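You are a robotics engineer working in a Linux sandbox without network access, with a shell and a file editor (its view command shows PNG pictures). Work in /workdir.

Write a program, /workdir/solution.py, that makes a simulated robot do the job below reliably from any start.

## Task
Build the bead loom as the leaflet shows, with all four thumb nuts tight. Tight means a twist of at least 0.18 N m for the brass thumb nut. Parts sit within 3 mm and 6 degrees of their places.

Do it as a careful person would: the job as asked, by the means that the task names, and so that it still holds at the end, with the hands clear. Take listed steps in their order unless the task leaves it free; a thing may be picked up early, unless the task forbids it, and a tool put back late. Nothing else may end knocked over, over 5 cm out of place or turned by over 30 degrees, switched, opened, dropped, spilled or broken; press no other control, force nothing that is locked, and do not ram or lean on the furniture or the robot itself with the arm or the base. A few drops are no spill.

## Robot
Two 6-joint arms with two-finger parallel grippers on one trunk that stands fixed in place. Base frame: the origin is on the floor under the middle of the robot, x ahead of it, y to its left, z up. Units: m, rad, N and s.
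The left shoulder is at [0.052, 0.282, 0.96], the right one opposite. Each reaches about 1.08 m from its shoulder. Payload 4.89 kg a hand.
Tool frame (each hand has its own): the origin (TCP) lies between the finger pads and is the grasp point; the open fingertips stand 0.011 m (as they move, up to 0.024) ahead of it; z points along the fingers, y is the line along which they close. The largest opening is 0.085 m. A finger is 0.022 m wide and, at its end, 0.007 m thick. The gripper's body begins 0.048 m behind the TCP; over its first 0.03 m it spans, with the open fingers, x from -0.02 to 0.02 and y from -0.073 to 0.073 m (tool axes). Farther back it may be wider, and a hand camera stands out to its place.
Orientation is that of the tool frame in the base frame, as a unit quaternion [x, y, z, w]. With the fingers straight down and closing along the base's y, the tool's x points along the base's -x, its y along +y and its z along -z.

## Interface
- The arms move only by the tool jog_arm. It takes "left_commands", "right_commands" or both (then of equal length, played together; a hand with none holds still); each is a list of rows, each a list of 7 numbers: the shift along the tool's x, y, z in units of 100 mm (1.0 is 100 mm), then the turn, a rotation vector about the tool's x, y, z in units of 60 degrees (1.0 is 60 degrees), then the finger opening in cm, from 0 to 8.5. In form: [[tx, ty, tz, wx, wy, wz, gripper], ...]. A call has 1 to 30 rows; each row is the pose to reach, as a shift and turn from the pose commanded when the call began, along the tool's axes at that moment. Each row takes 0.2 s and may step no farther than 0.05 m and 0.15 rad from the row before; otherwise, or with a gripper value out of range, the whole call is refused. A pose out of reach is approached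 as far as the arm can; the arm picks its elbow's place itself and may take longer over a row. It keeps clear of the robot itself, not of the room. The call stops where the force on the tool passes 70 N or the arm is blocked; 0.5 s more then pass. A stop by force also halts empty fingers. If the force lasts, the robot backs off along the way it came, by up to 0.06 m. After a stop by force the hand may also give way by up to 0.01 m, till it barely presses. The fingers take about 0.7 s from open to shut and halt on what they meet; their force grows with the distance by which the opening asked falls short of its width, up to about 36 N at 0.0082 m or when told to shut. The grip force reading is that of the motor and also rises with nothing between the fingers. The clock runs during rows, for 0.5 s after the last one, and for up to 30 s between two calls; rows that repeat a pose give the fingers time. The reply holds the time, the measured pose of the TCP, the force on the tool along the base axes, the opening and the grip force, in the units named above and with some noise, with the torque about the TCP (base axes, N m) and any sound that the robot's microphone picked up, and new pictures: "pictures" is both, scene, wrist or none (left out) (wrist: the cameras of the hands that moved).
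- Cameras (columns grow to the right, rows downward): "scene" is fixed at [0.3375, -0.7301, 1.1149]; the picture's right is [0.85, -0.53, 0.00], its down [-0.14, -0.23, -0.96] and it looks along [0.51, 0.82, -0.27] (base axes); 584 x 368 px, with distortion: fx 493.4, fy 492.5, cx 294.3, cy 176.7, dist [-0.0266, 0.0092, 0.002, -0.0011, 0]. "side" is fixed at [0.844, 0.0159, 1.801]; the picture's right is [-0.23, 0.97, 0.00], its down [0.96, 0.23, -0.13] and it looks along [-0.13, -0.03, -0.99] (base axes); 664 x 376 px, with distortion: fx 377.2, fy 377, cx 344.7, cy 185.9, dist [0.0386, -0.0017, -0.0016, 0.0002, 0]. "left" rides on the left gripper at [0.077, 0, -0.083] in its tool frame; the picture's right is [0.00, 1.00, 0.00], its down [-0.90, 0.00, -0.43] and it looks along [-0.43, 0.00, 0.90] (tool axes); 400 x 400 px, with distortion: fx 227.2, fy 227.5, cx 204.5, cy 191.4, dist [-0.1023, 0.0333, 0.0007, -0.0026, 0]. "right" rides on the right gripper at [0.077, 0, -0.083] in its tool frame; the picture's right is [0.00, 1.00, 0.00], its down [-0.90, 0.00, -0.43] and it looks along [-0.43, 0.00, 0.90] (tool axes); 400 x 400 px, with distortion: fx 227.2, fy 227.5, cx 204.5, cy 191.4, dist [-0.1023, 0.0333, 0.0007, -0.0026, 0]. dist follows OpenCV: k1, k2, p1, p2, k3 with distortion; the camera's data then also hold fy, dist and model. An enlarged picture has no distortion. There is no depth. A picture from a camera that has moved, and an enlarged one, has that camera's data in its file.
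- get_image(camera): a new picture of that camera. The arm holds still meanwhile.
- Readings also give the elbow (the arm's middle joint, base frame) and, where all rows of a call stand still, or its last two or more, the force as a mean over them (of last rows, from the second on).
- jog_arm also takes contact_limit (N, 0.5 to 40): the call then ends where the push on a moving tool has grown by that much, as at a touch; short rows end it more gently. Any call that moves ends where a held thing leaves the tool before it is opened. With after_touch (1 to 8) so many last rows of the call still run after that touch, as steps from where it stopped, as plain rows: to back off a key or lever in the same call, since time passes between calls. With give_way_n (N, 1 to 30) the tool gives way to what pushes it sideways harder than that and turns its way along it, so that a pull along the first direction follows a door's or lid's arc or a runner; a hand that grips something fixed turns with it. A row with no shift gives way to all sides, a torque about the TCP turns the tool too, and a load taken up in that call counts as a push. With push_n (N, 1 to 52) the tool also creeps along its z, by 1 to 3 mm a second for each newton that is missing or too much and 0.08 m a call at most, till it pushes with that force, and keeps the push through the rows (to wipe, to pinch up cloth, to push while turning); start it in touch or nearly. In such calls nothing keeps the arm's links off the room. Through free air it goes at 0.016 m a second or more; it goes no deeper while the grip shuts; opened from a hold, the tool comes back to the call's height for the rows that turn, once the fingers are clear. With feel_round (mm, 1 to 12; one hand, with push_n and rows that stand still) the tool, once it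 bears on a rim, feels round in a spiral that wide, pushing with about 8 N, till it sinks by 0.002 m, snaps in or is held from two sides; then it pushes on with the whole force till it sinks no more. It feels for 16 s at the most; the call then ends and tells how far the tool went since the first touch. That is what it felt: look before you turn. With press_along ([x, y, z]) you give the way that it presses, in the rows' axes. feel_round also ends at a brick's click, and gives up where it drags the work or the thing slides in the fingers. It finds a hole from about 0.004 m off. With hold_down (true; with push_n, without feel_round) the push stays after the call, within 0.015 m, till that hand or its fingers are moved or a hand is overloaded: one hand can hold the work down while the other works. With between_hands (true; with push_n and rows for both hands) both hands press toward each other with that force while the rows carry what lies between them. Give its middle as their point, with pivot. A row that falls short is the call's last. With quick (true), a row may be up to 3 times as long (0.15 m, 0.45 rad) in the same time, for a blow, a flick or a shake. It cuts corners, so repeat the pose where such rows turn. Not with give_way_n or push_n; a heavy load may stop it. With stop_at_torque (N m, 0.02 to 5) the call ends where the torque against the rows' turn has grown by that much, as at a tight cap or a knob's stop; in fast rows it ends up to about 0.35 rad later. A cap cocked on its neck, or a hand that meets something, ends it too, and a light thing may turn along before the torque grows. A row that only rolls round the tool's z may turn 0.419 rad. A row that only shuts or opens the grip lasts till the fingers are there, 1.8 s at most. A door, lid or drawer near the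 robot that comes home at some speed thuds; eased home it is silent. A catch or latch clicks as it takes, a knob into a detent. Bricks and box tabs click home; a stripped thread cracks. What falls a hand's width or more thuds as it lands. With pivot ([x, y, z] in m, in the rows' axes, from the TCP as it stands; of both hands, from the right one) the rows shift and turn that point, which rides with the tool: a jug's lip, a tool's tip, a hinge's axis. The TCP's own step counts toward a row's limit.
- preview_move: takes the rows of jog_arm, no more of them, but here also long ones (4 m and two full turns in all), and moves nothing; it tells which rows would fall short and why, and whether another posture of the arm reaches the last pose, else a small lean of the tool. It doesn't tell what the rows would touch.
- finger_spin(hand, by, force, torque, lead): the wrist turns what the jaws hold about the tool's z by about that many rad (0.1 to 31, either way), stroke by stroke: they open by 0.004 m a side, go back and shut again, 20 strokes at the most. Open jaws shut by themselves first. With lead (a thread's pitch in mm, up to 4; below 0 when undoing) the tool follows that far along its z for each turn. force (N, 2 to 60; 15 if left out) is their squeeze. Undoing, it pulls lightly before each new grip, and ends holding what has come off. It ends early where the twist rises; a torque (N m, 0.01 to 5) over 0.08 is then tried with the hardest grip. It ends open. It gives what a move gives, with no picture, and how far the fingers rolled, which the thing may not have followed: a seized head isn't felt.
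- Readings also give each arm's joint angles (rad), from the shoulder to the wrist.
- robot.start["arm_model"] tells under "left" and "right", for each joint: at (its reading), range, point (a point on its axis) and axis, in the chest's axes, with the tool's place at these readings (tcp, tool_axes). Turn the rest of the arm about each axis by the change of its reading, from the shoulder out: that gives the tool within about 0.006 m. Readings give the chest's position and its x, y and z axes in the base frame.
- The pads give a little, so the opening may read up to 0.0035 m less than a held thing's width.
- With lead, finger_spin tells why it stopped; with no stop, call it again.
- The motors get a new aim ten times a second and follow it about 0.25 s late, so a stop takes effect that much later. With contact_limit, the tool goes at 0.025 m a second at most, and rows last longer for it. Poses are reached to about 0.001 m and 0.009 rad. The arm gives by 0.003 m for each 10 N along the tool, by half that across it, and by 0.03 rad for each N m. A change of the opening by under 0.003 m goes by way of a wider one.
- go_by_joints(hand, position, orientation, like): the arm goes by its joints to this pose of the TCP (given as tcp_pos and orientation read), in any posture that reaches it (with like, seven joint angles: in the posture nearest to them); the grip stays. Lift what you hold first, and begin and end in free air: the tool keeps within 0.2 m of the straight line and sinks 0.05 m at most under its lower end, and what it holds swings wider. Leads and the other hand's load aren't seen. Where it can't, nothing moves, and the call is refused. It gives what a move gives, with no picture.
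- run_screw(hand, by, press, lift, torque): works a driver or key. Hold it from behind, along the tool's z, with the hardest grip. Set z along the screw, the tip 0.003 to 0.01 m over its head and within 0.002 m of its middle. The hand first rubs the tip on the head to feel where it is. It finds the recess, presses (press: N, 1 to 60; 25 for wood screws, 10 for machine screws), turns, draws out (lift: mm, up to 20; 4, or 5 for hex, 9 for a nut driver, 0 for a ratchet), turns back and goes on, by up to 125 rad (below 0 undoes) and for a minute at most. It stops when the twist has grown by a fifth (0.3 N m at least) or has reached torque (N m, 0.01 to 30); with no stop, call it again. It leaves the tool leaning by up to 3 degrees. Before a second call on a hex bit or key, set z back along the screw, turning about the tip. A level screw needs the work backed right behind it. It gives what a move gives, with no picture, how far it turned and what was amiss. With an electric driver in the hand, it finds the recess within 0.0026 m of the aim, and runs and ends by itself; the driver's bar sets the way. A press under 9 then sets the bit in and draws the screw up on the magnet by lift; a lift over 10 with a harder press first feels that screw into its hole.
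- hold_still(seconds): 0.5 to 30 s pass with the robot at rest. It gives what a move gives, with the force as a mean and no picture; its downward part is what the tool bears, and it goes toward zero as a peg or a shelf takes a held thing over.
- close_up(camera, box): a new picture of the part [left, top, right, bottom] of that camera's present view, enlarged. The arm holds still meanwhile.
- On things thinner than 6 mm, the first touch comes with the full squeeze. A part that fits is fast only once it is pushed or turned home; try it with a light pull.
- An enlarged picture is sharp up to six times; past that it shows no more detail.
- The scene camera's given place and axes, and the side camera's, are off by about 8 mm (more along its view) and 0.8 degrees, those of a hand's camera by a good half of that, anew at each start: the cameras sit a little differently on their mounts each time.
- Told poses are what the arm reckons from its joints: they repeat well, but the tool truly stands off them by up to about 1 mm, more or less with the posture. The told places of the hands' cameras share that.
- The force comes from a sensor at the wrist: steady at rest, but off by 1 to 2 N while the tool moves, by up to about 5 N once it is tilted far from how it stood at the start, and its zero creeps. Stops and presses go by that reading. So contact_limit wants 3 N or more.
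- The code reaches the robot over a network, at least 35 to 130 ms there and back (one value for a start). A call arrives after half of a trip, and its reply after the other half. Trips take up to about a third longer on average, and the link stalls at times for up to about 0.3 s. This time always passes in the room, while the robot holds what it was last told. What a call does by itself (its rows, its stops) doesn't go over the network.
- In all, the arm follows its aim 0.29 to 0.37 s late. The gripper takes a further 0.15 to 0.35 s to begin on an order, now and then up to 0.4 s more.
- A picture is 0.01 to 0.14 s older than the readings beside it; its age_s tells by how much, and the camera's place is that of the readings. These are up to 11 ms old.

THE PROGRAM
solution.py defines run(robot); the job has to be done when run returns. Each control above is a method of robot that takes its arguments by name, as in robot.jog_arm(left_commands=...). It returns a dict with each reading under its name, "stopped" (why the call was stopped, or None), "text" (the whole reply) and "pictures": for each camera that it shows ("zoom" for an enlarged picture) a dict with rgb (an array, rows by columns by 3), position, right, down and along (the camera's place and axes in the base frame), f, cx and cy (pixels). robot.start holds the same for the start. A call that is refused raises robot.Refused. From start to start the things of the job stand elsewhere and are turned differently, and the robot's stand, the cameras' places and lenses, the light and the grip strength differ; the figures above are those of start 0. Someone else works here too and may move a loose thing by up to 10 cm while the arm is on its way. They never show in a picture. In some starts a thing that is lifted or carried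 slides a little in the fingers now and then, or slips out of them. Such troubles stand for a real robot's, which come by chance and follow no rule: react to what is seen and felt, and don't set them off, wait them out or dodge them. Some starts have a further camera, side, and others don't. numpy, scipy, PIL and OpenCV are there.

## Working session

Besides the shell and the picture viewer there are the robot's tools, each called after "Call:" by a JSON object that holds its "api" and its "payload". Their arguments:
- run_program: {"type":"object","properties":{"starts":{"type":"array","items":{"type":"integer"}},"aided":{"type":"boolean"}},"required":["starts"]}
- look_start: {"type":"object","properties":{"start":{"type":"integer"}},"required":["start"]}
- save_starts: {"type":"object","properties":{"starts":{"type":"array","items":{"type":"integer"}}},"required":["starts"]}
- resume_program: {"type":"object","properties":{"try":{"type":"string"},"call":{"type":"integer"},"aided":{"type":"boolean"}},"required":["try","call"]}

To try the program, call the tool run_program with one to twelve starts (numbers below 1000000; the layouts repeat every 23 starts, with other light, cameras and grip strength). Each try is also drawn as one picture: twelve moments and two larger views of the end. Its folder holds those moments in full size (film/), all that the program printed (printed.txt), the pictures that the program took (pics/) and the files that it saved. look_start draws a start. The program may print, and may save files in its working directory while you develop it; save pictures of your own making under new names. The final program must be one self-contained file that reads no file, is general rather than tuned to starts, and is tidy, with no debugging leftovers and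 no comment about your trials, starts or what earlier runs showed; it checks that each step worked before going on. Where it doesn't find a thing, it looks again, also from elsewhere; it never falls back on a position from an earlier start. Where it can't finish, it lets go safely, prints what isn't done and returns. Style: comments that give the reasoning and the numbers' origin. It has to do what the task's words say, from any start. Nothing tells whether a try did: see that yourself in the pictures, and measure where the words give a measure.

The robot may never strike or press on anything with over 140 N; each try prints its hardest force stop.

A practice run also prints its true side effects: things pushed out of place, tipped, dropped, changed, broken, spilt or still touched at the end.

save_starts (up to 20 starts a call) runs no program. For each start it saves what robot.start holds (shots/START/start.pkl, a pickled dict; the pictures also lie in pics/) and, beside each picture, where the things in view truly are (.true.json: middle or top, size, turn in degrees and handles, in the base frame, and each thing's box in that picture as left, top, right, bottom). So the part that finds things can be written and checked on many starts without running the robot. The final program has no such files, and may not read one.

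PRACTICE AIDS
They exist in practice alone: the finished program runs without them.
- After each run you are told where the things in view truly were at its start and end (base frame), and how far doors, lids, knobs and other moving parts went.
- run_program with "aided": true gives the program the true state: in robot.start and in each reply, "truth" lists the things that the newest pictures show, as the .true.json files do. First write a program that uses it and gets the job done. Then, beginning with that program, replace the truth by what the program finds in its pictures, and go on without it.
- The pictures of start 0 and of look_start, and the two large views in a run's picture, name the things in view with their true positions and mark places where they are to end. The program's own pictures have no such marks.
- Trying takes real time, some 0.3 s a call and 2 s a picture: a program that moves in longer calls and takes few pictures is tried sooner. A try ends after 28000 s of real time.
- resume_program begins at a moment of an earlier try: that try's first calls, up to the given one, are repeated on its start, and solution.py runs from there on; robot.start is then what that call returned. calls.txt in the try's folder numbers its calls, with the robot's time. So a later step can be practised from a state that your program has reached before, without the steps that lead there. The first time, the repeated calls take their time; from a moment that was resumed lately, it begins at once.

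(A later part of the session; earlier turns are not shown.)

Call:
{"api": "run_program", "payload": {"starts": [234,235,238,240,241,244,245,246,247,248,249,236], "aided": false}}

```text
start 234: the program ran to its end; ended at 956 s after 447 calls; force stops 0; side effects: none; picture: runs/036_start234/film.png
truly, at the start (base frame, m): bead loom base middle [0.875, 0.125, 0.792], turned -90.0 degrees; teal bead dish middle [0.746, 0.229, 0.759], turned -69.0 degrees; notched loom side middle [0.777, 0.329, 0.775], turned -177.0 degrees; loom cap rail middle [0.81, -0.065, 0.762], turned 0.0 degrees; warp roller middle [0.885, 0.434, 0.766], turned -90.0 degrees; coil bar middle [0.885, -0.181, 0.766], turned -90.0 degrees; notched loom side middle [0.81, 0.37, 0.775], turned 0.0 degrees; loom cap rail middle [0.81, -0.115, 0.762], turned 0.0 degrees; warp roller middle [0.75, 0.434, 0.766], turned -90.0 degrees; coil bar middle [0.75, -0.181, 0.766], turned -90.0 degrees; brass thumb nut middle [0.707, 0.035, 0.757], turned -124.0 degrees; brass thumb nut middle [0.634, -0.101, 0.749], turned 87.0 degrees; brass thumb nut middle [0.853, -0.269, 0.747], turned -142.0 degrees; brass thumb nut middle [0.659, -0.013, 0.757], turned -22.0 degrees; blue bead board middle [0.81, 0.125, 0.753], turned -90.0 degrees
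truly, at the end (base frame, m): bead loom base middle [0.745, 0.116, 0.792], turned -90.0 degrees; teal bead dish middle [0.745, 0.117, 0.776], turned -89.0 degrees; notched loom side middle [0.785, 0.116, 0.792], turned 90.0 degrees; loom cap rail middle [0.705, 0.116, 0.821], turned 90.0 degrees; warp roller middle [0.745, 0.004, 0.791], turned -90.0 degrees; coil bar middle [0.745, 0.036, 0.811], turned -90.0 degrees; notched loom side middle [0.705, 0.116, 0.792], turned -90.0 degrees; loom cap rail middle [0.784, 0.117, 0.821], turned 90.0 degrees; warp roller middle [0.745, 0.228, 0.791], turned -90.0 degrees; coil bar middle [0.745, 0.196, 0.811], turned -90.0 degrees; brass thumb nut middle [0.705, 0.066, 0.833], turned 4.0 degrees; brass thumb nut middle [0.704, 0.166, 0.833], turned -149.0 degrees; brass thumb nut middle [0.784, 0.166, 0.833], turned -30.0 degrees; brass thumb nut middle [0.785, 0.066, 0.833], turned 122.0 degrees
The loom is built and all four nuts are tight.

start 235: the program ran to its end; ended at 885 s after 373 calls; force stops 0; side effects: none; picture: runs/036_start235/film.png
truly, at the start (base frame, m): bead loom base middle [0.925, -0.025, 0.792], turned -90.0 degrees; teal bead dish middle [0.678, -0.109, 0.755], turned -88.0 degrees; notched loom side middle [0.86, 0.165, 0.775], turned 0.0 degrees; loom cap rail middle [0.86, -0.215, 0.762], turned 0.0 degrees; warp roller middle [0.935, 0.284, 0.766], turned -90.0 degrees; coil bar middle [0.935, -0.331, 0.766], turned -90.0 degrees; notched loom side middle [0.913, 0.386, 0.748], turned 173.0 degrees; loom cap rail middle [0.86, -0.265, 0.762], turned 0.0 degrees; warp roller middle [0.8, 0.284, 0.766], turned -90.0 degrees; coil bar middle [0.8, -0.331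, 0.766], turned -90.0 degrees; brass thumb nut middle [0.739, -0.371, 0.757], turned 146.0 degrees; brass thumb nut middle [0.818, -0.096, 0.757], turned 141.0 degrees; brass thumb nut middle [0.685, 0.134, 0.749], turned -81.0 degrees; brass thumb nut middle [0.837, -0.039, 0.757], turned -26.0 degrees; blue bead board middle [0.86, -0.025, 0.753], turned -90.0 degrees
truly, at the end (base frame, m): bead loom base middle [0.805, -0.02, 0.792], turned -89.0 degrees; teal bead dish middle [0.805, -0.019, 0.776], turned -89.0 degrees; notched loom side middle [0.845, -0.019, 0.792], turned -90.0 degrees; loom cap rail middle [0.765, -0.019, 0.821], turned 91.0 degrees; warp roller middle [0.804, 0.092, 0.791], turned -89.0 degrees; coil bar middle [0.805, 0.061, 0.811], turned -90.0 degrees; notched loom side middle [0.765, -0.02, 0.792], turned 91.0 degrees; loom cap rail middle [0.845, -0.018, 0.821], turned 91.0 degrees; warp roller middle [0.807, -0.132, 0.791], turned -89.0 degrees; coil bar middle [0.806, -0.099, 0.811], turned -89.0 degrees; brass thumb nut middle [0.764, 0.03, 0.833], turned -54.0 degrees; brass thumb nut middle [0.845, -0.069, 0.833], turned -80.0 degrees; brass thumb nut middle [0.765, -0.07, 0.833], turned 38.0 degrees; brass thumb nut middle [0.844, 0.031, 0.833], turned 70.0 degrees
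The loom is built and all four nuts are tight.

start 238: the program ran to its end; ended at 1068 s after 478 calls; force stops 0; side effects: none; picture: runs/036_start238/film.png
truly, at the start (base frame, m): bead loom base middle [0.875, 0.075, 0.792], turned -90.0 degrees; teal bead dish middle [0.751, 0.163, 0.759], turned 88.0 degrees; notched loom side middle [0.81, 0.265, 0.775], turned 0.0 degrees; loom cap rail middle [0.81, -0.115, 0.762], turned 0.0 degrees; warp roller middle [0.885, 0.384, 0.766], turned -90.0 degrees; coil bar middle [0.885, -0.231, 0.766], turned -90.0 degrees; notched loom side middle [0.81, 0.32, 0.775], turned 0.0 degrees; loom cap rail middle [0.81, -0.165, 0.762], turned 0.0 degrees; warp roller middle [0.75, 0.384, 0.766], turned -90.0 degrees; coil bar middle [0.75, -0.231, 0.766], turned -90.0 degrees; brass thumb nut middle [0.652, -0.047, 0.757], turned -71.0 degrees; brass thumb nut middle [0.661, -0.269, 0.757], turned 72.0 degrees; brass thumb nut middle [0.621, 0.115, 0.747], turned -111.0 degrees; brass thumb nut middle [0.619, 0.172, 0.747], turned -27.0 degrees; blue bead board middle [0.81, 0.075, 0.753], turned -90.0 degrees
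truly, at the end (base frame, m): bead loom base middle [0.776, 0.066, 0.792], turned -90.0 degrees; teal bead dish middle [0.776, 0.067, 0.776], turned 90.0 degrees; notched loom side middle [0.815, 0.066, 0.792], turned -90.0 degrees; loom cap rail middle [0.737, 0.066, 0.821], turned 90.0 degrees; warp roller middle [0.776, 0.178, 0.791], turned -90.0 degrees; coil bar middle [0.776, -0.013, 0.811], turned -90.0 degrees; notched loom side middle [0.736, 0.066, 0.792], turned -90.0 degrees; loom cap rail middle [0.816, 0.066, 0.821], turned 90.0 degrees; warp roller middle [0.776, -0.046, 0.791], turned -90.0 degrees; coil bar middle [0.776, 0.147, 0.811], turned -90.0 degrees; brass thumb nut middle [0.736, 0.116, 0.833], turned 89.0 degrees; brass thumb nut middle [0.736, 0.016, 0.833], turned -138.0 degrees; brass thumb nut middle [0.816, 0.016, 0.833], turned 29.0 degrees; brass thumb nut middle [0.816, 0.116, 0.833], turned -173.0 degrees
Trouble: the dish is not where it was expected.
Trouble: the left arm was stopped (stopped in row 7 (left hand): the held thing left the tool; the commanded pose is now the measured one).
Trouble: the left arm was stopped (stopped in row 23 (left hand): the held thing left the tool; the commanded pose is now the measured one).
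Trouble: the nut has tilted in the fingers.
The loom is built and all four nuts are tight.

start 240: the program ran to its end; ended at 898 s after 395 calls; force stops 0; side effects: none; picture: runs/036_start240/film.png
truly, at the start (base frame, m): bead loom base middle [0.925, -0.025, 0.792], turned -90.0 degrees; teal bead dish middle [0.816, 0.068, 0.759], turned -76.0 degrees; notched loom side middle [0.86, 0.165, 0.775], turned 0.0 degrees; loom cap rail middle [0.86, -0.215, 0.762], turned 0.0 degrees; warp roller middle [0.935, 0.284, 0.766], turned -90.0 degrees; coil bar middle [0.935, -0.331, 0.766], turned -90.0 degrees; notched loom side middle [0.86, 0.22, 0.775], turned 0.0 degrees; loom cap rail middle [0.86, -0.265, 0.762], turned 0.0 degrees; warp roller middle [0.8, 0.284, 0.766], turned -90.0 degrees; coil bar middle [0.8, -0.331, 0.766], turned -90.0 degrees; brass thumb nut middle [0.686, -0.256, 0.75], turned 158.0 degrees; brass thumb nut middle [0.722, -0.084, 0.757], turned -114.0 degrees; brass thumb nut middle [0.756, -0.366, 0.757], turned -97.0 degrees; brass thumb nut middle [0.823, -0.028, 0.757], turned -177.0 degrees; blue bead board middle [0.86, -0.025, 0.753], turned -90.0 degrees
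truly, at the end (base frame, m): bead loom base middle [0.805, -0.017, 0.792], turned -89.0 degrees; teal bead dish middle [0.805, -0.017, 0.776], turned -88.0 degrees; notched loom side middle [0.765, -0.019, 0.792], turned -89.0 degrees; loom cap rail middle [0.765, -0.018, 0.821], turned 91.0 degrees; warp roller middle [0.803, 0.094, 0.791], turned -89.0 degrees; coil bar middle [0.803, 0.062, 0.811], turned -89.0 degrees; notched loom side middle [0.845, -0.016, 0.792], turned -89.0 degrees; loom cap rail middle [0.844, -0.017, 0.821], turned 91.0 degrees; warp roller middle [0.807, -0.129, 0.791], turned -88.0 degrees; coil bar middle [0.806, -0.097, 0.811], turned -89.0 degrees; brass thumb nut middle [0.766, -0.068, 0.833], turned -42.0 degrees; brass thumb nut middle [0.844, 0.034, 0.833], turned 10.0 degrees; brass thumb nut middle [0.846, -0.066, 0.833], turned 8.0 degrees; brass thumb nut middle [0.764, 0.032, 0.833], turned -34.0 degrees
Trouble: the nut has tilted in the fingers.
The loom is built and all four nuts are tight.

start 241: the program ran to its end; ended at 1157 s after 526 calls; force stops 0; side effects: none; picture: runs/036_start241/film.png
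truly, at the start (base frame, m): bead loom base middle [0.925, 0.075, 0.792], turned -90.0 degrees; teal bead dish middle [0.747, 0.118, 0.759], turned 147.0 degrees; notched loom side middle [0.86, 0.265, 0.775], turned 0.0 degrees; loom cap rail middle [0.86, -0.115, 0.762], turned 0.0 degrees; warp roller middle [0.935, 0.384, 0.766], turned -90.0 degrees; coil bar middle [0.935, -0.231, 0.766], turned -90.0 degrees; notched loom side middle [0.828, 0.337, 0.775], turned 6.0 degrees; loom cap rail middle [0.86, -0.165, 0.762], turned 0.0 degrees; warp roller middle [0.8, 0.384, 0.766], turned -90.0 degrees; coil bar middle [0.8, -0.231, 0.766], turned -90.0 degrees; brass thumb nut middle [0.687, 0.272, 0.751], turned -155.0 degrees; brass thumb nut middle [0.697, -0.034, 0.757], turned 81.0 degrees; brass thumb nut middle [0.799, -0.068, 0.757], turned 12.0 degrees; brass thumb nut middle [0.76, -0.295, 0.749], turned -76.0 degrees; blue bead board middle [0.86, 0.075, 0.753], turned -90.0 degrees
truly, at the end (base frame, m): bead loom base middle [0.785, 0.05, 0.792], turned -92.0 degrees; teal bead dish middle [0.786, 0.05, 0.776], turned -92.0 degrees; notched loom side middle [0.825, 0.048, 0.792], turned -92.0 degrees; loom cap rail middle [0.746, 0.051, 0.821], turned 88.0 degrees; warp roller middle [0.781, -0.062, 0.791], turned -93.0 degrees; coil bar middle [0.782, -0.029, 0.811], turned -92.0 degrees; notched loom side middle [0.746, 0.051, 0.792], turned -92.0 degrees; loom cap rail middle [0.825, 0.048, 0.821], turned 87.0 degrees; warp roller middle [0.79, 0.162, 0.791], turned -93.0 degrees; coil bar middle [0.789, 0.129, 0.811], turned -92.0 degrees; brass thumb nut middle [0.744, 0.001, 0.833], turned -43.0 degrees; brass thumb nut middle [0.827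, 0.099, 0.833], turned -141.0 degrees; brass thumb nut middle [0.824, -0.001, 0.833], turned 53.0 degrees; brass thumb nut middle [0.747, 0.101, 0.833], turned -172.0 degrees
Trouble: the dish is not where it was expected.
Trouble: the right arm was stopped (stopped in row 26 (right hand): the held thing left the tool; the commanded pose is now the measured one).
Trouble: the right arm was stopped (stopped in row 8 (right hand): the held thing left the tool; the commanded pose is now the measured one).
The loom is built and all four nuts are tight.

start 244: the program ran to its end; ended at 888 s after 380 calls; force stops 0; side effects: none; picture: runs/036_start244/film.png
truly, at the start (base frame, m): bead loom base middle [0.875, 0.125, 0.792], turned -90.0 degrees; teal bead dish middle [0.726, 0.016, 0.759], turned -132.0 degrees; notched loom side middle [0.81, 0.315, 0.775], turned 0.0 degrees; loom cap rail middle [0.81, -0.065, 0.762], turned 0.0 degrees; warp roller middle [0.885, 0.434, 0.766], turned -90.0 degrees; coil bar middle [0.885, -0.181, 0.766], turned -90.0 degrees; notched loom side middle [0.81, 0.37, 0.775], turned 0.0 degrees; loom cap rail middle [0.81, -0.115, 0.762], turned 0.0 degrees; warp roller middle [0.75, 0.434, 0.766], turned -90.0 degrees; coil bar middle [0.75, -0.181, 0.766], turned -90.0 degrees; brass thumb nut middle [0.635, 0.108, 0.749], turned 60.0 degrees; brass thumb nut middle [0.711, 0.109, 0.757], turned -62.0 degrees; brass thumb nut middle [0.792, -0.267, 0.747], turned 107.0 degrees; brass thumb nut middle [0.678, 0.254, 0.757], turned -179.0 degrees; blue bead board middle [0.81, 0.125, 0.753], turned -90.0 degrees
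truly, at the end (base frame, m): bead loom base middle [0.745, 0.117, 0.792], turned -89.0 degrees; teal bead dish middle [0.744, 0.116, 0.776], turned -89.0 degrees; notched loom side middle [0.785, 0.117, 0.792], turned -89.0 degrees; loom cap rail middle [0.705, 0.117, 0.821], turned 90.0 degrees; warp roller middle [0.746, 0.004, 0.791], turned -89.0 degrees; coil bar middle [0.744, 0.197, 0.811], turned -90.0 degrees; notched loom side middle [0.705, 0.116, 0.792], turned -89.0 degrees; loom cap rail middle [0.785, 0.118, 0.821], turned 90.0 degrees; warp roller middle [0.743, 0.228, 0.791], turned -89.0 degrees; coil bar middle [0.746, 0.037, 0.811], turned -90.0 degrees; brass thumb nut middle [0.704, 0.167, 0.833], turned -175.0 degrees; brass thumb nut middle [0.785, 0.068, 0.833], turned 66.0 degrees; brass thumb nut middle [0.705, 0.067, 0.833], turned -146.0 degrees; brass thumb nut middle [0.784, 0.168, 0.833], turned -44.0 degrees
The loom is built and all four nuts are tight.

start 245: the program ran to its end; ended at 911 s after 410 calls; force stops 0; side effects: none; picture: runs/036_start245/film.png
truly, at the start (base frame, m): bead loom base middle [0.875, -0.025, 0.792], turned -90.0 degrees; teal bead dish middle [0.735, 0.05, 0.759], turned -90.0 degrees; notched loom side middle [0.81, 0.165, 0.775], turned 0.0 degrees; loom cap rail middle [0.81, -0.215, 0.762], turned 0.0 degrees; warp roller middle [0.885, 0.284, 0.766], turned -90.0 degrees; coil bar middle [0.885, -0.331, 0.766], turned -90.0 degrees; notched loom side middle [0.931, 0.368, 0.765], turned -17.0 degrees; loom cap rail middle [0.81, -0.265, 0.762], turned 0.0 degrees; warp roller middle [0.75, 0.284, 0.766], turned -90.0 degrees; coil bar middle [0.75, -0.331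, 0.766], turned -90.0 degrees; brass thumb nut middle [0.691, -0.14, 0.757], turned -14.0 degrees; brass thumb nut middle [0.637, -0.261, 0.751], turned 84.0 degrees; brass thumb nut middle [0.662, 0.075, 0.757], turned -173.0 degrees; brass thumb nut middle [0.617, 0.036, 0.747], turned 121.0 degrees; blue bead board middle [0.81, -0.025, 0.753], turned -90.0 degrees
truly, at the end (base frame, m): bead loom base middle [0.806, -0.02, 0.792], turned -91.0 degrees; teal bead dish middle [0.806, -0.019, 0.776], turned -91.0 degrees; notched loom side middle [0.846, -0.021, 0.792], turned -91.0 degrees; loom cap rail middle [0.766, -0.019, 0.821], turned 89.0 degrees; warp roller middle [0.809, 0.091, 0.791], turned -91.0 degrees; coil bar middle [0.809, 0.059, 0.811], turned -92.0 degrees; notched loom side middle [0.766, -0.019, 0.792], turned -91.0 degrees; loom cap rail middle [0.846, -0.021, 0.821], turned 89.0 degrees; warp roller middle [0.804, -0.133, 0.791], turned -91.0 degrees; coil bar middle [0.805, -0.1, 0.811], turned -91.0 degrees; brass thumb nut middle [0.767, 0.031, 0.833], turned 151.0 degrees; brass thumb nut middle [0.765, -0.069, 0.833], turned -140.0 degrees; brass thumb nut middle [0.845, -0.071, 0.833], turned -52.0 degrees; brass thumb nut middle [0.847, 0.029, 0.833], turned -99.0 degrees
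Trouble: the nut is not where it was expected.
Trouble: the nut has tilted in the fingers.
The loom is built and all four nuts are tight.

start 246: the program ran to its end; ended at 861 s after 419 calls; force stops 0; side effects: none; picture: runs/036_start246/film.png
truly, at the start (base frame, m): bead loom base middle [0.875, -0.025, 0.792], turned -90.0 degrees; teal bead dish middle [0.656, -0.131, 0.759], turned 69.0 degrees; notched loom side middle [0.81, 0.165, 0.775], turned 0.0 degrees; loom cap rail middle [0.81, -0.215, 0.762], turned 0.0 degrees; warp roller middle [0.885, 0.284, 0.766], turned -90.0 degrees; coil bar middle [0.885, -0.331, 0.766], turned -90.0 degrees; notched loom side middle [0.757, 0.355, 0.765], turned 179.0 degrees; loom cap rail middle [0.81, -0.265, 0.762], turned 0.0 degrees; warp roller middle [0.75, 0.284, 0.766], turned -90.0 degrees; coil bar middle [0.75, -0.331, 0.766], turned -90.0 degrees; brass thumb nut middle [0.756, -0.107, 0.757], turned -3.0 degrees; brass thumb nut middle [0.625, -0.029, 0.747], turned 21.0 degrees; brass thumb nut middle [0.653, -0.32, 0.757], turned 53.0 degrees; brass thumb nut middle [0.632, 0.02, 0.749], turned 67.0 degrees
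truly, at the end (base frame, m): bead loom base middle [0.804, -0.018, 0.792], turned -90.0 degrees; teal bead dish middle [0.804, -0.019, 0.776], turned 90.0 degrees; notched loom side middle [0.764, -0.018, 0.792], turned -90.0 degrees; loom cap rail middle [0.764, -0.018, 0.821], turned 90.0 degrees; warp roller middle [0.805, 0.094, 0.791], turned -90.0 degrees; coil bar middle [0.804, 0.062, 0.811], turned -90.0 degrees; notched loom side middle [0.844, -0.019, 0.792], turned 89.0 degrees; loom cap rail middle [0.844, -0.019, 0.821], turned 90.0 degrees; warp roller middle [0.802, -0.131, 0.791], turned -90.0 degrees; coil bar middle [0.804, -0.098, 0.811], turned -90.0 degrees; brass thumb nut middle [0.844, 0.031, 0.833], turned 140.0 degrees; brass thumb nut middle [0.764, 0.032, 0.833], turned -175.0 degrees; brass thumb nut middle [0.844, -0.069, 0.833], turned -136.0 degrees; brass thumb nut middle [0.764, -0.068, 0.833], turned -172.0 degrees
The loom is built and all four nuts are tight.

start 247: the program ran to its end; ended at 987 s after 454 calls; force stops 0; side effects: none; picture: runs/036_start247/film.png
truly, at the start (base frame, m): bead loom base middle [0.875, 0.075, 0.792], turned -90.0 degrees; teal bead dish middle [0.699, 0.455, 0.755], turned -172.0 degrees; notched loom side middle [0.81, 0.265, 0.775], turned 0.0 degrees; loom cap rail middle [0.81, -0.115, 0.762], turned 0.0 degrees; warp roller middle [0.885, 0.384, 0.766], turned -90.0 degrees; coil bar middle [0.885, -0.231, 0.766], turned -90.0 degrees; notched loom side middle [0.81, 0.32, 0.775], turned 0.0 degrees; loom cap rail middle [0.81, -0.165, 0.762], turned 0.0 degrees; warp roller middle [0.75, 0.384, 0.766], turned -90.0 degrees; coil bar middle [0.75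, -0.231, 0.766], turned -90.0 degrees; brass thumb nut middle [0.736, 0.229, 0.757], turned 17.0 degrees; brass thumb nut middle [0.767, -0.3, 0.747], turned -22.0 degrees; brass thumb nut middle [0.79, 0.156, 0.757], turned -2.0 degrees; brass thumb nut middle [0.637, 0.286, 0.751], turned 156.0 degrees
truly, at the end (base frame, m): bead loom base middle [0.784, 0.052, 0.792], turned -90.0 degrees; teal bead dish middle [0.784, 0.053, 0.776], turned 90.0 degrees; notched loom side middle [0.744, 0.052, 0.792], turned -90.0 degrees; loom cap rail middle [0.744, 0.052, 0.821], turned 90.0 degrees; warp roller middle [0.786, -0.06, 0.791], turned -89.0 degrees; coil bar middle [0.785, -0.027, 0.811], turned -89.0 degrees; notched loom side middle [0.824, 0.053, 0.792], turned -90.0 degrees; loom cap rail middle [0.824, 0.053, 0.821], turned 90.0 degrees; warp roller middle [0.784, 0.164, 0.791], turned -89.0 degrees; coil bar middle [0.784, 0.132, 0.811], turned -90.0 degrees; brass thumb nut middle [0.824, 0.103, 0.833], turned -173.0 degrees; brass thumb nut middle [0.744, 0.002, 0.833], turned 54.0 degrees; brass thumb nut middle [0.824, 0.003, 0.833], turned 132.0 degrees; brass thumb nut middle [0.744, 0.102, 0.833], turned -74.0 degrees
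Trouble: the left arm was stopped (stopped in row 8 (left hand): the held thing left the tool; the commanded pose is now the measured one).
The loom is built and all four nuts are tight.

start 248: the program ran to its end; ended at 805 s after 352 calls; force stops 0; side effects: none; picture: runs/036_start248/film.png
truly, at the start (base frame, m): bead loom base middle [0.875, 0.025, 0.792], turned -90.0 degrees; teal bead dish middle [0.703, -0.072, 0.759], turned 1.0 degrees; notched loom side middle [0.81, 0.215, 0.775], turned 0.0 degrees; loom cap rail middle [0.81, -0.165, 0.762], turned 0.0 degrees; warp roller middle [0.885, 0.334, 0.766], turned -90.0 degrees; coil bar middle [0.885, -0.281, 0.766], turned -90.0 degrees; notched loom side middle [0.81, 0.27, 0.775], turned 0.0 degrees; loom cap rail middle [0.81, -0.215, 0.762], turned 0.0 degrees; warp roller middle [0.75, 0.334, 0.766], turned -90.0 degrees; coil bar middle [0.75, -0.281, 0.766], turned -90.0 degrees; brass thumb nut middle [0.758, -0.332, 0.757], turned 104.0 degrees; brass thumb nut middle [0.628, 0.077, 0.747], turned -143.0 degrees; brass thumb nut middle [0.661, 0.016, 0.757], turned -102.0 degrees; brass thumb nut middle [0.636, 0.201, 0.751], turned -82.0 degrees; blue bead board middle [0.81, 0.025, 0.753], turned -90.0 degrees
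truly, at the end (base frame, m): bead loom base middle [0.805, 0.016, 0.792], turned -90.0 degrees; teal bead dish middle [0.805, 0.016, 0.776], turned 90.0 degrees; notched loom side middle [0.765, 0.015, 0.792], turned -90.0 degrees; loom cap rail middle [0.765, 0.015, 0.821], turned 90.0 degrees; warp roller middle [0.805, 0.128, 0.791], turned -90.0 degrees; coil bar middle [0.805, 0.095, 0.811], turned -90.0 degrees; notched loom side middle [0.845, 0.016, 0.792], turned -90.0 degrees; loom cap rail middle [0.845, 0.016, 0.821], turned 90.0 degrees; warp roller middle [0.806, -0.096, 0.791], turned -90.0 degrees; coil bar middle [0.806, -0.064, 0.811], turned -90.0 degrees; brass thumb nut middle [0.765, -0.034, 0.833], turned -101.0 degrees; brass thumb nut middle [0.845, 0.066, 0.833], turned -17.0 degrees; brass thumb nut middle [0.845, -0.034, 0.833], turned 27.0 degrees; brass thumb nut middle [0.765, 0.066, 0.833], turned 40.0 degrees
The loom is built and all four nuts are tight.

start 249: the program ran to its end; ended at 1091 s after 505 calls; force stops 0; side effects: none; picture: runs/036_start249/film.png
truly, at the start (base frame, m): bead loom base middle [0.875, -0.025, 0.792], turned -90.0 degrees; teal bead dish middle [0.725, -0.003, 0.759], turned -178.0 degrees; notched loom side middle [0.81, 0.165, 0.775], turned 0.0 degrees; loom cap rail middle [0.81, -0.215, 0.762], turned 0.0 degrees; warp roller middle [0.885, 0.284, 0.766], turned -90.0 degrees; coil bar middle [0.885, -0.331, 0.766], turned -90.0 degrees; notched loom side middle [0.81, 0.22, 0.775], turned 0.0 degrees; loom cap rail middle [0.81, -0.265, 0.762], turned 0.0 degrees; warp roller middle [0.75, 0.284, 0.766], turned -90.0 degrees; coil bar middle [0.75, -0.331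, 0.766], turned -90.0 degrees; brass thumb nut middle [0.62, 0.037, 0.747], turned -107.0 degrees; brass thumb nut middle [0.623, -0.216, 0.747], turned -45.0 degrees; brass thumb nut middle [0.715, -0.399, 0.747], turned 140.0 degrees; brass thumb nut middle [0.789, 0.092, 0.757], turned -73.0 degrees
truly, at the end (base frame, m): bead loom base middle [0.815, -0.005, 0.792], turned -90.0 degrees; teal bead dish middle [0.815, -0.005, 0.776], turned 90.0 degrees; notched loom side middle [0.776, -0.005, 0.792], turned -90.0 degrees; loom cap rail middle [0.776, -0.005, 0.821], turned 90.0 degrees; warp roller middle [0.816, -0.117, 0.791], turned -90.0 degrees; coil bar middle [0.817, 0.075, 0.811], turned -91.0 degrees; notched loom side middle [0.856, -0.005, 0.792], turned -90.0 degrees; loom cap rail middle [0.856, -0.006, 0.821], turned 90.0 degrees; warp roller middle [0.817, 0.107, 0.791], turned -90.0 degrees; coil bar middle [0.816, -0.085, 0.811], turned -90.0 degrees; brass thumb nut middle [0.776, 0.046, 0.833], turned 20.0 degrees; brass thumb nut middle [0.855, -0.055, 0.833], turned 105.0 degrees; brass thumb nut middle [0.775, -0.054, 0.833], turned 26.0 degrees; brass thumb nut middle [0.856, 0.045, 0.833], turned 65.0 degrees
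Trouble: the nut is not where it was expected.
Trouble: the nut has tilted in the fingers.
Trouble: the nut has tilted in the fingers.
The loom is built and all four nuts are tight.

start 236: the program ran to its end; ended at 819 s after 362 calls; force stops 0; side effects: none; picture: runs/036_start236/film.png
truly, at the start (base frame, m): bead loom base middle [0.875, 0.075, 0.792], turned -90.0 degrees; teal bead dish middle [0.751, 0.082, 0.759], turned 87.0 degrees; notched loom side middle [0.81, 0.265, 0.775], turned 0.0 degrees; loom cap rail middle [0.81, -0.115, 0.762], turned 0.0 degrees; warp roller middle [0.885, 0.384, 0.766], turned -90.0 degrees; coil bar middle [0.885, -0.231, 0.766], turned -90.0 degrees; notched loom side middle [0.81, 0.32, 0.775], turned 0.0 degrees; loom cap rail middle [0.81, -0.165, 0.762], turned 0.0 degrees; warp roller middle [0.75, 0.384, 0.766], turned -90.0 degrees; coil bar middle [0.75, -0.231, 0.766], turned -90.0 degrees; brass thumb nut middle [0.662, 0.042, 0.757], turned 22.0 degrees; brass thumb nut middle [0.768, -0.032, 0.757], turned 97.0 degrees; brass thumb nut middle [0.628, -0.083, 0.747], turned -165.0 degrees; brass thumb nut middle [0.668, 0.18, 0.757], turned -20.0 degrees; blue bead board middle [0.81, 0.075, 0.753], turned -90.0 degrees
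truly, at the end (base frame, m): bead loom base middle [0.776, 0.066, 0.792], turned -90.0 degrees; teal bead dish middle [0.776, 0.066, 0.776], turned 90.0 degrees; notched loom side middle [0.816, 0.066, 0.792], turned -90.0 degrees; loom cap rail middle [0.737, 0.066, 0.821], turned 90.0 degrees; warp roller middle [0.777, -0.046, 0.791], turned -90.0 degrees; coil bar middle [0.777, -0.013, 0.811], turned -90.0 degrees; notched loom side middle [0.737, 0.066, 0.792], turned -90.0 degrees; loom cap rail middle [0.816, 0.066, 0.821], turned 90.0 degrees; warp roller middle [0.777, 0.178, 0.791], turned -90.0 degrees; coil bar middle [0.777, 0.146, 0.811], turned -90.0 degrees; brass thumb nut middle [0.816, 0.016, 0.833], turned -128.0 degrees; brass thumb nut middle [0.736, 0.016, 0.833], turned -109.0 degrees; brass thumb nut middle [0.736, 0.116, 0.833], turned 4.0 degrees; brass thumb nut middle [0.816, 0.116, 0.833], turned 113.0 degrees
The loom is built and all four nuts are tight.
```

```bash
cd /workdir && md5sum solution.py && for s in 238 241 247; do echo == $s; grep -v -E "^[0-9]+ [0-9.]+ s (jog_arm|get_image|close_up)$" runs/036_start$s/calls.txt | cut -c1-200 | head; ls runs/036_start$s/pics | wc -l; done; ls runs/036_start241/pics | head -8
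```

```text
f1ddc8eace546a79e610ef778b53d1d8  solution.py
== 238
220
== 241
200
== 247
160
000_left.json
000_left.png
000_right.json
000_right.png
000_scene.json
000_scene.png
000_side.json
000_side.png
```

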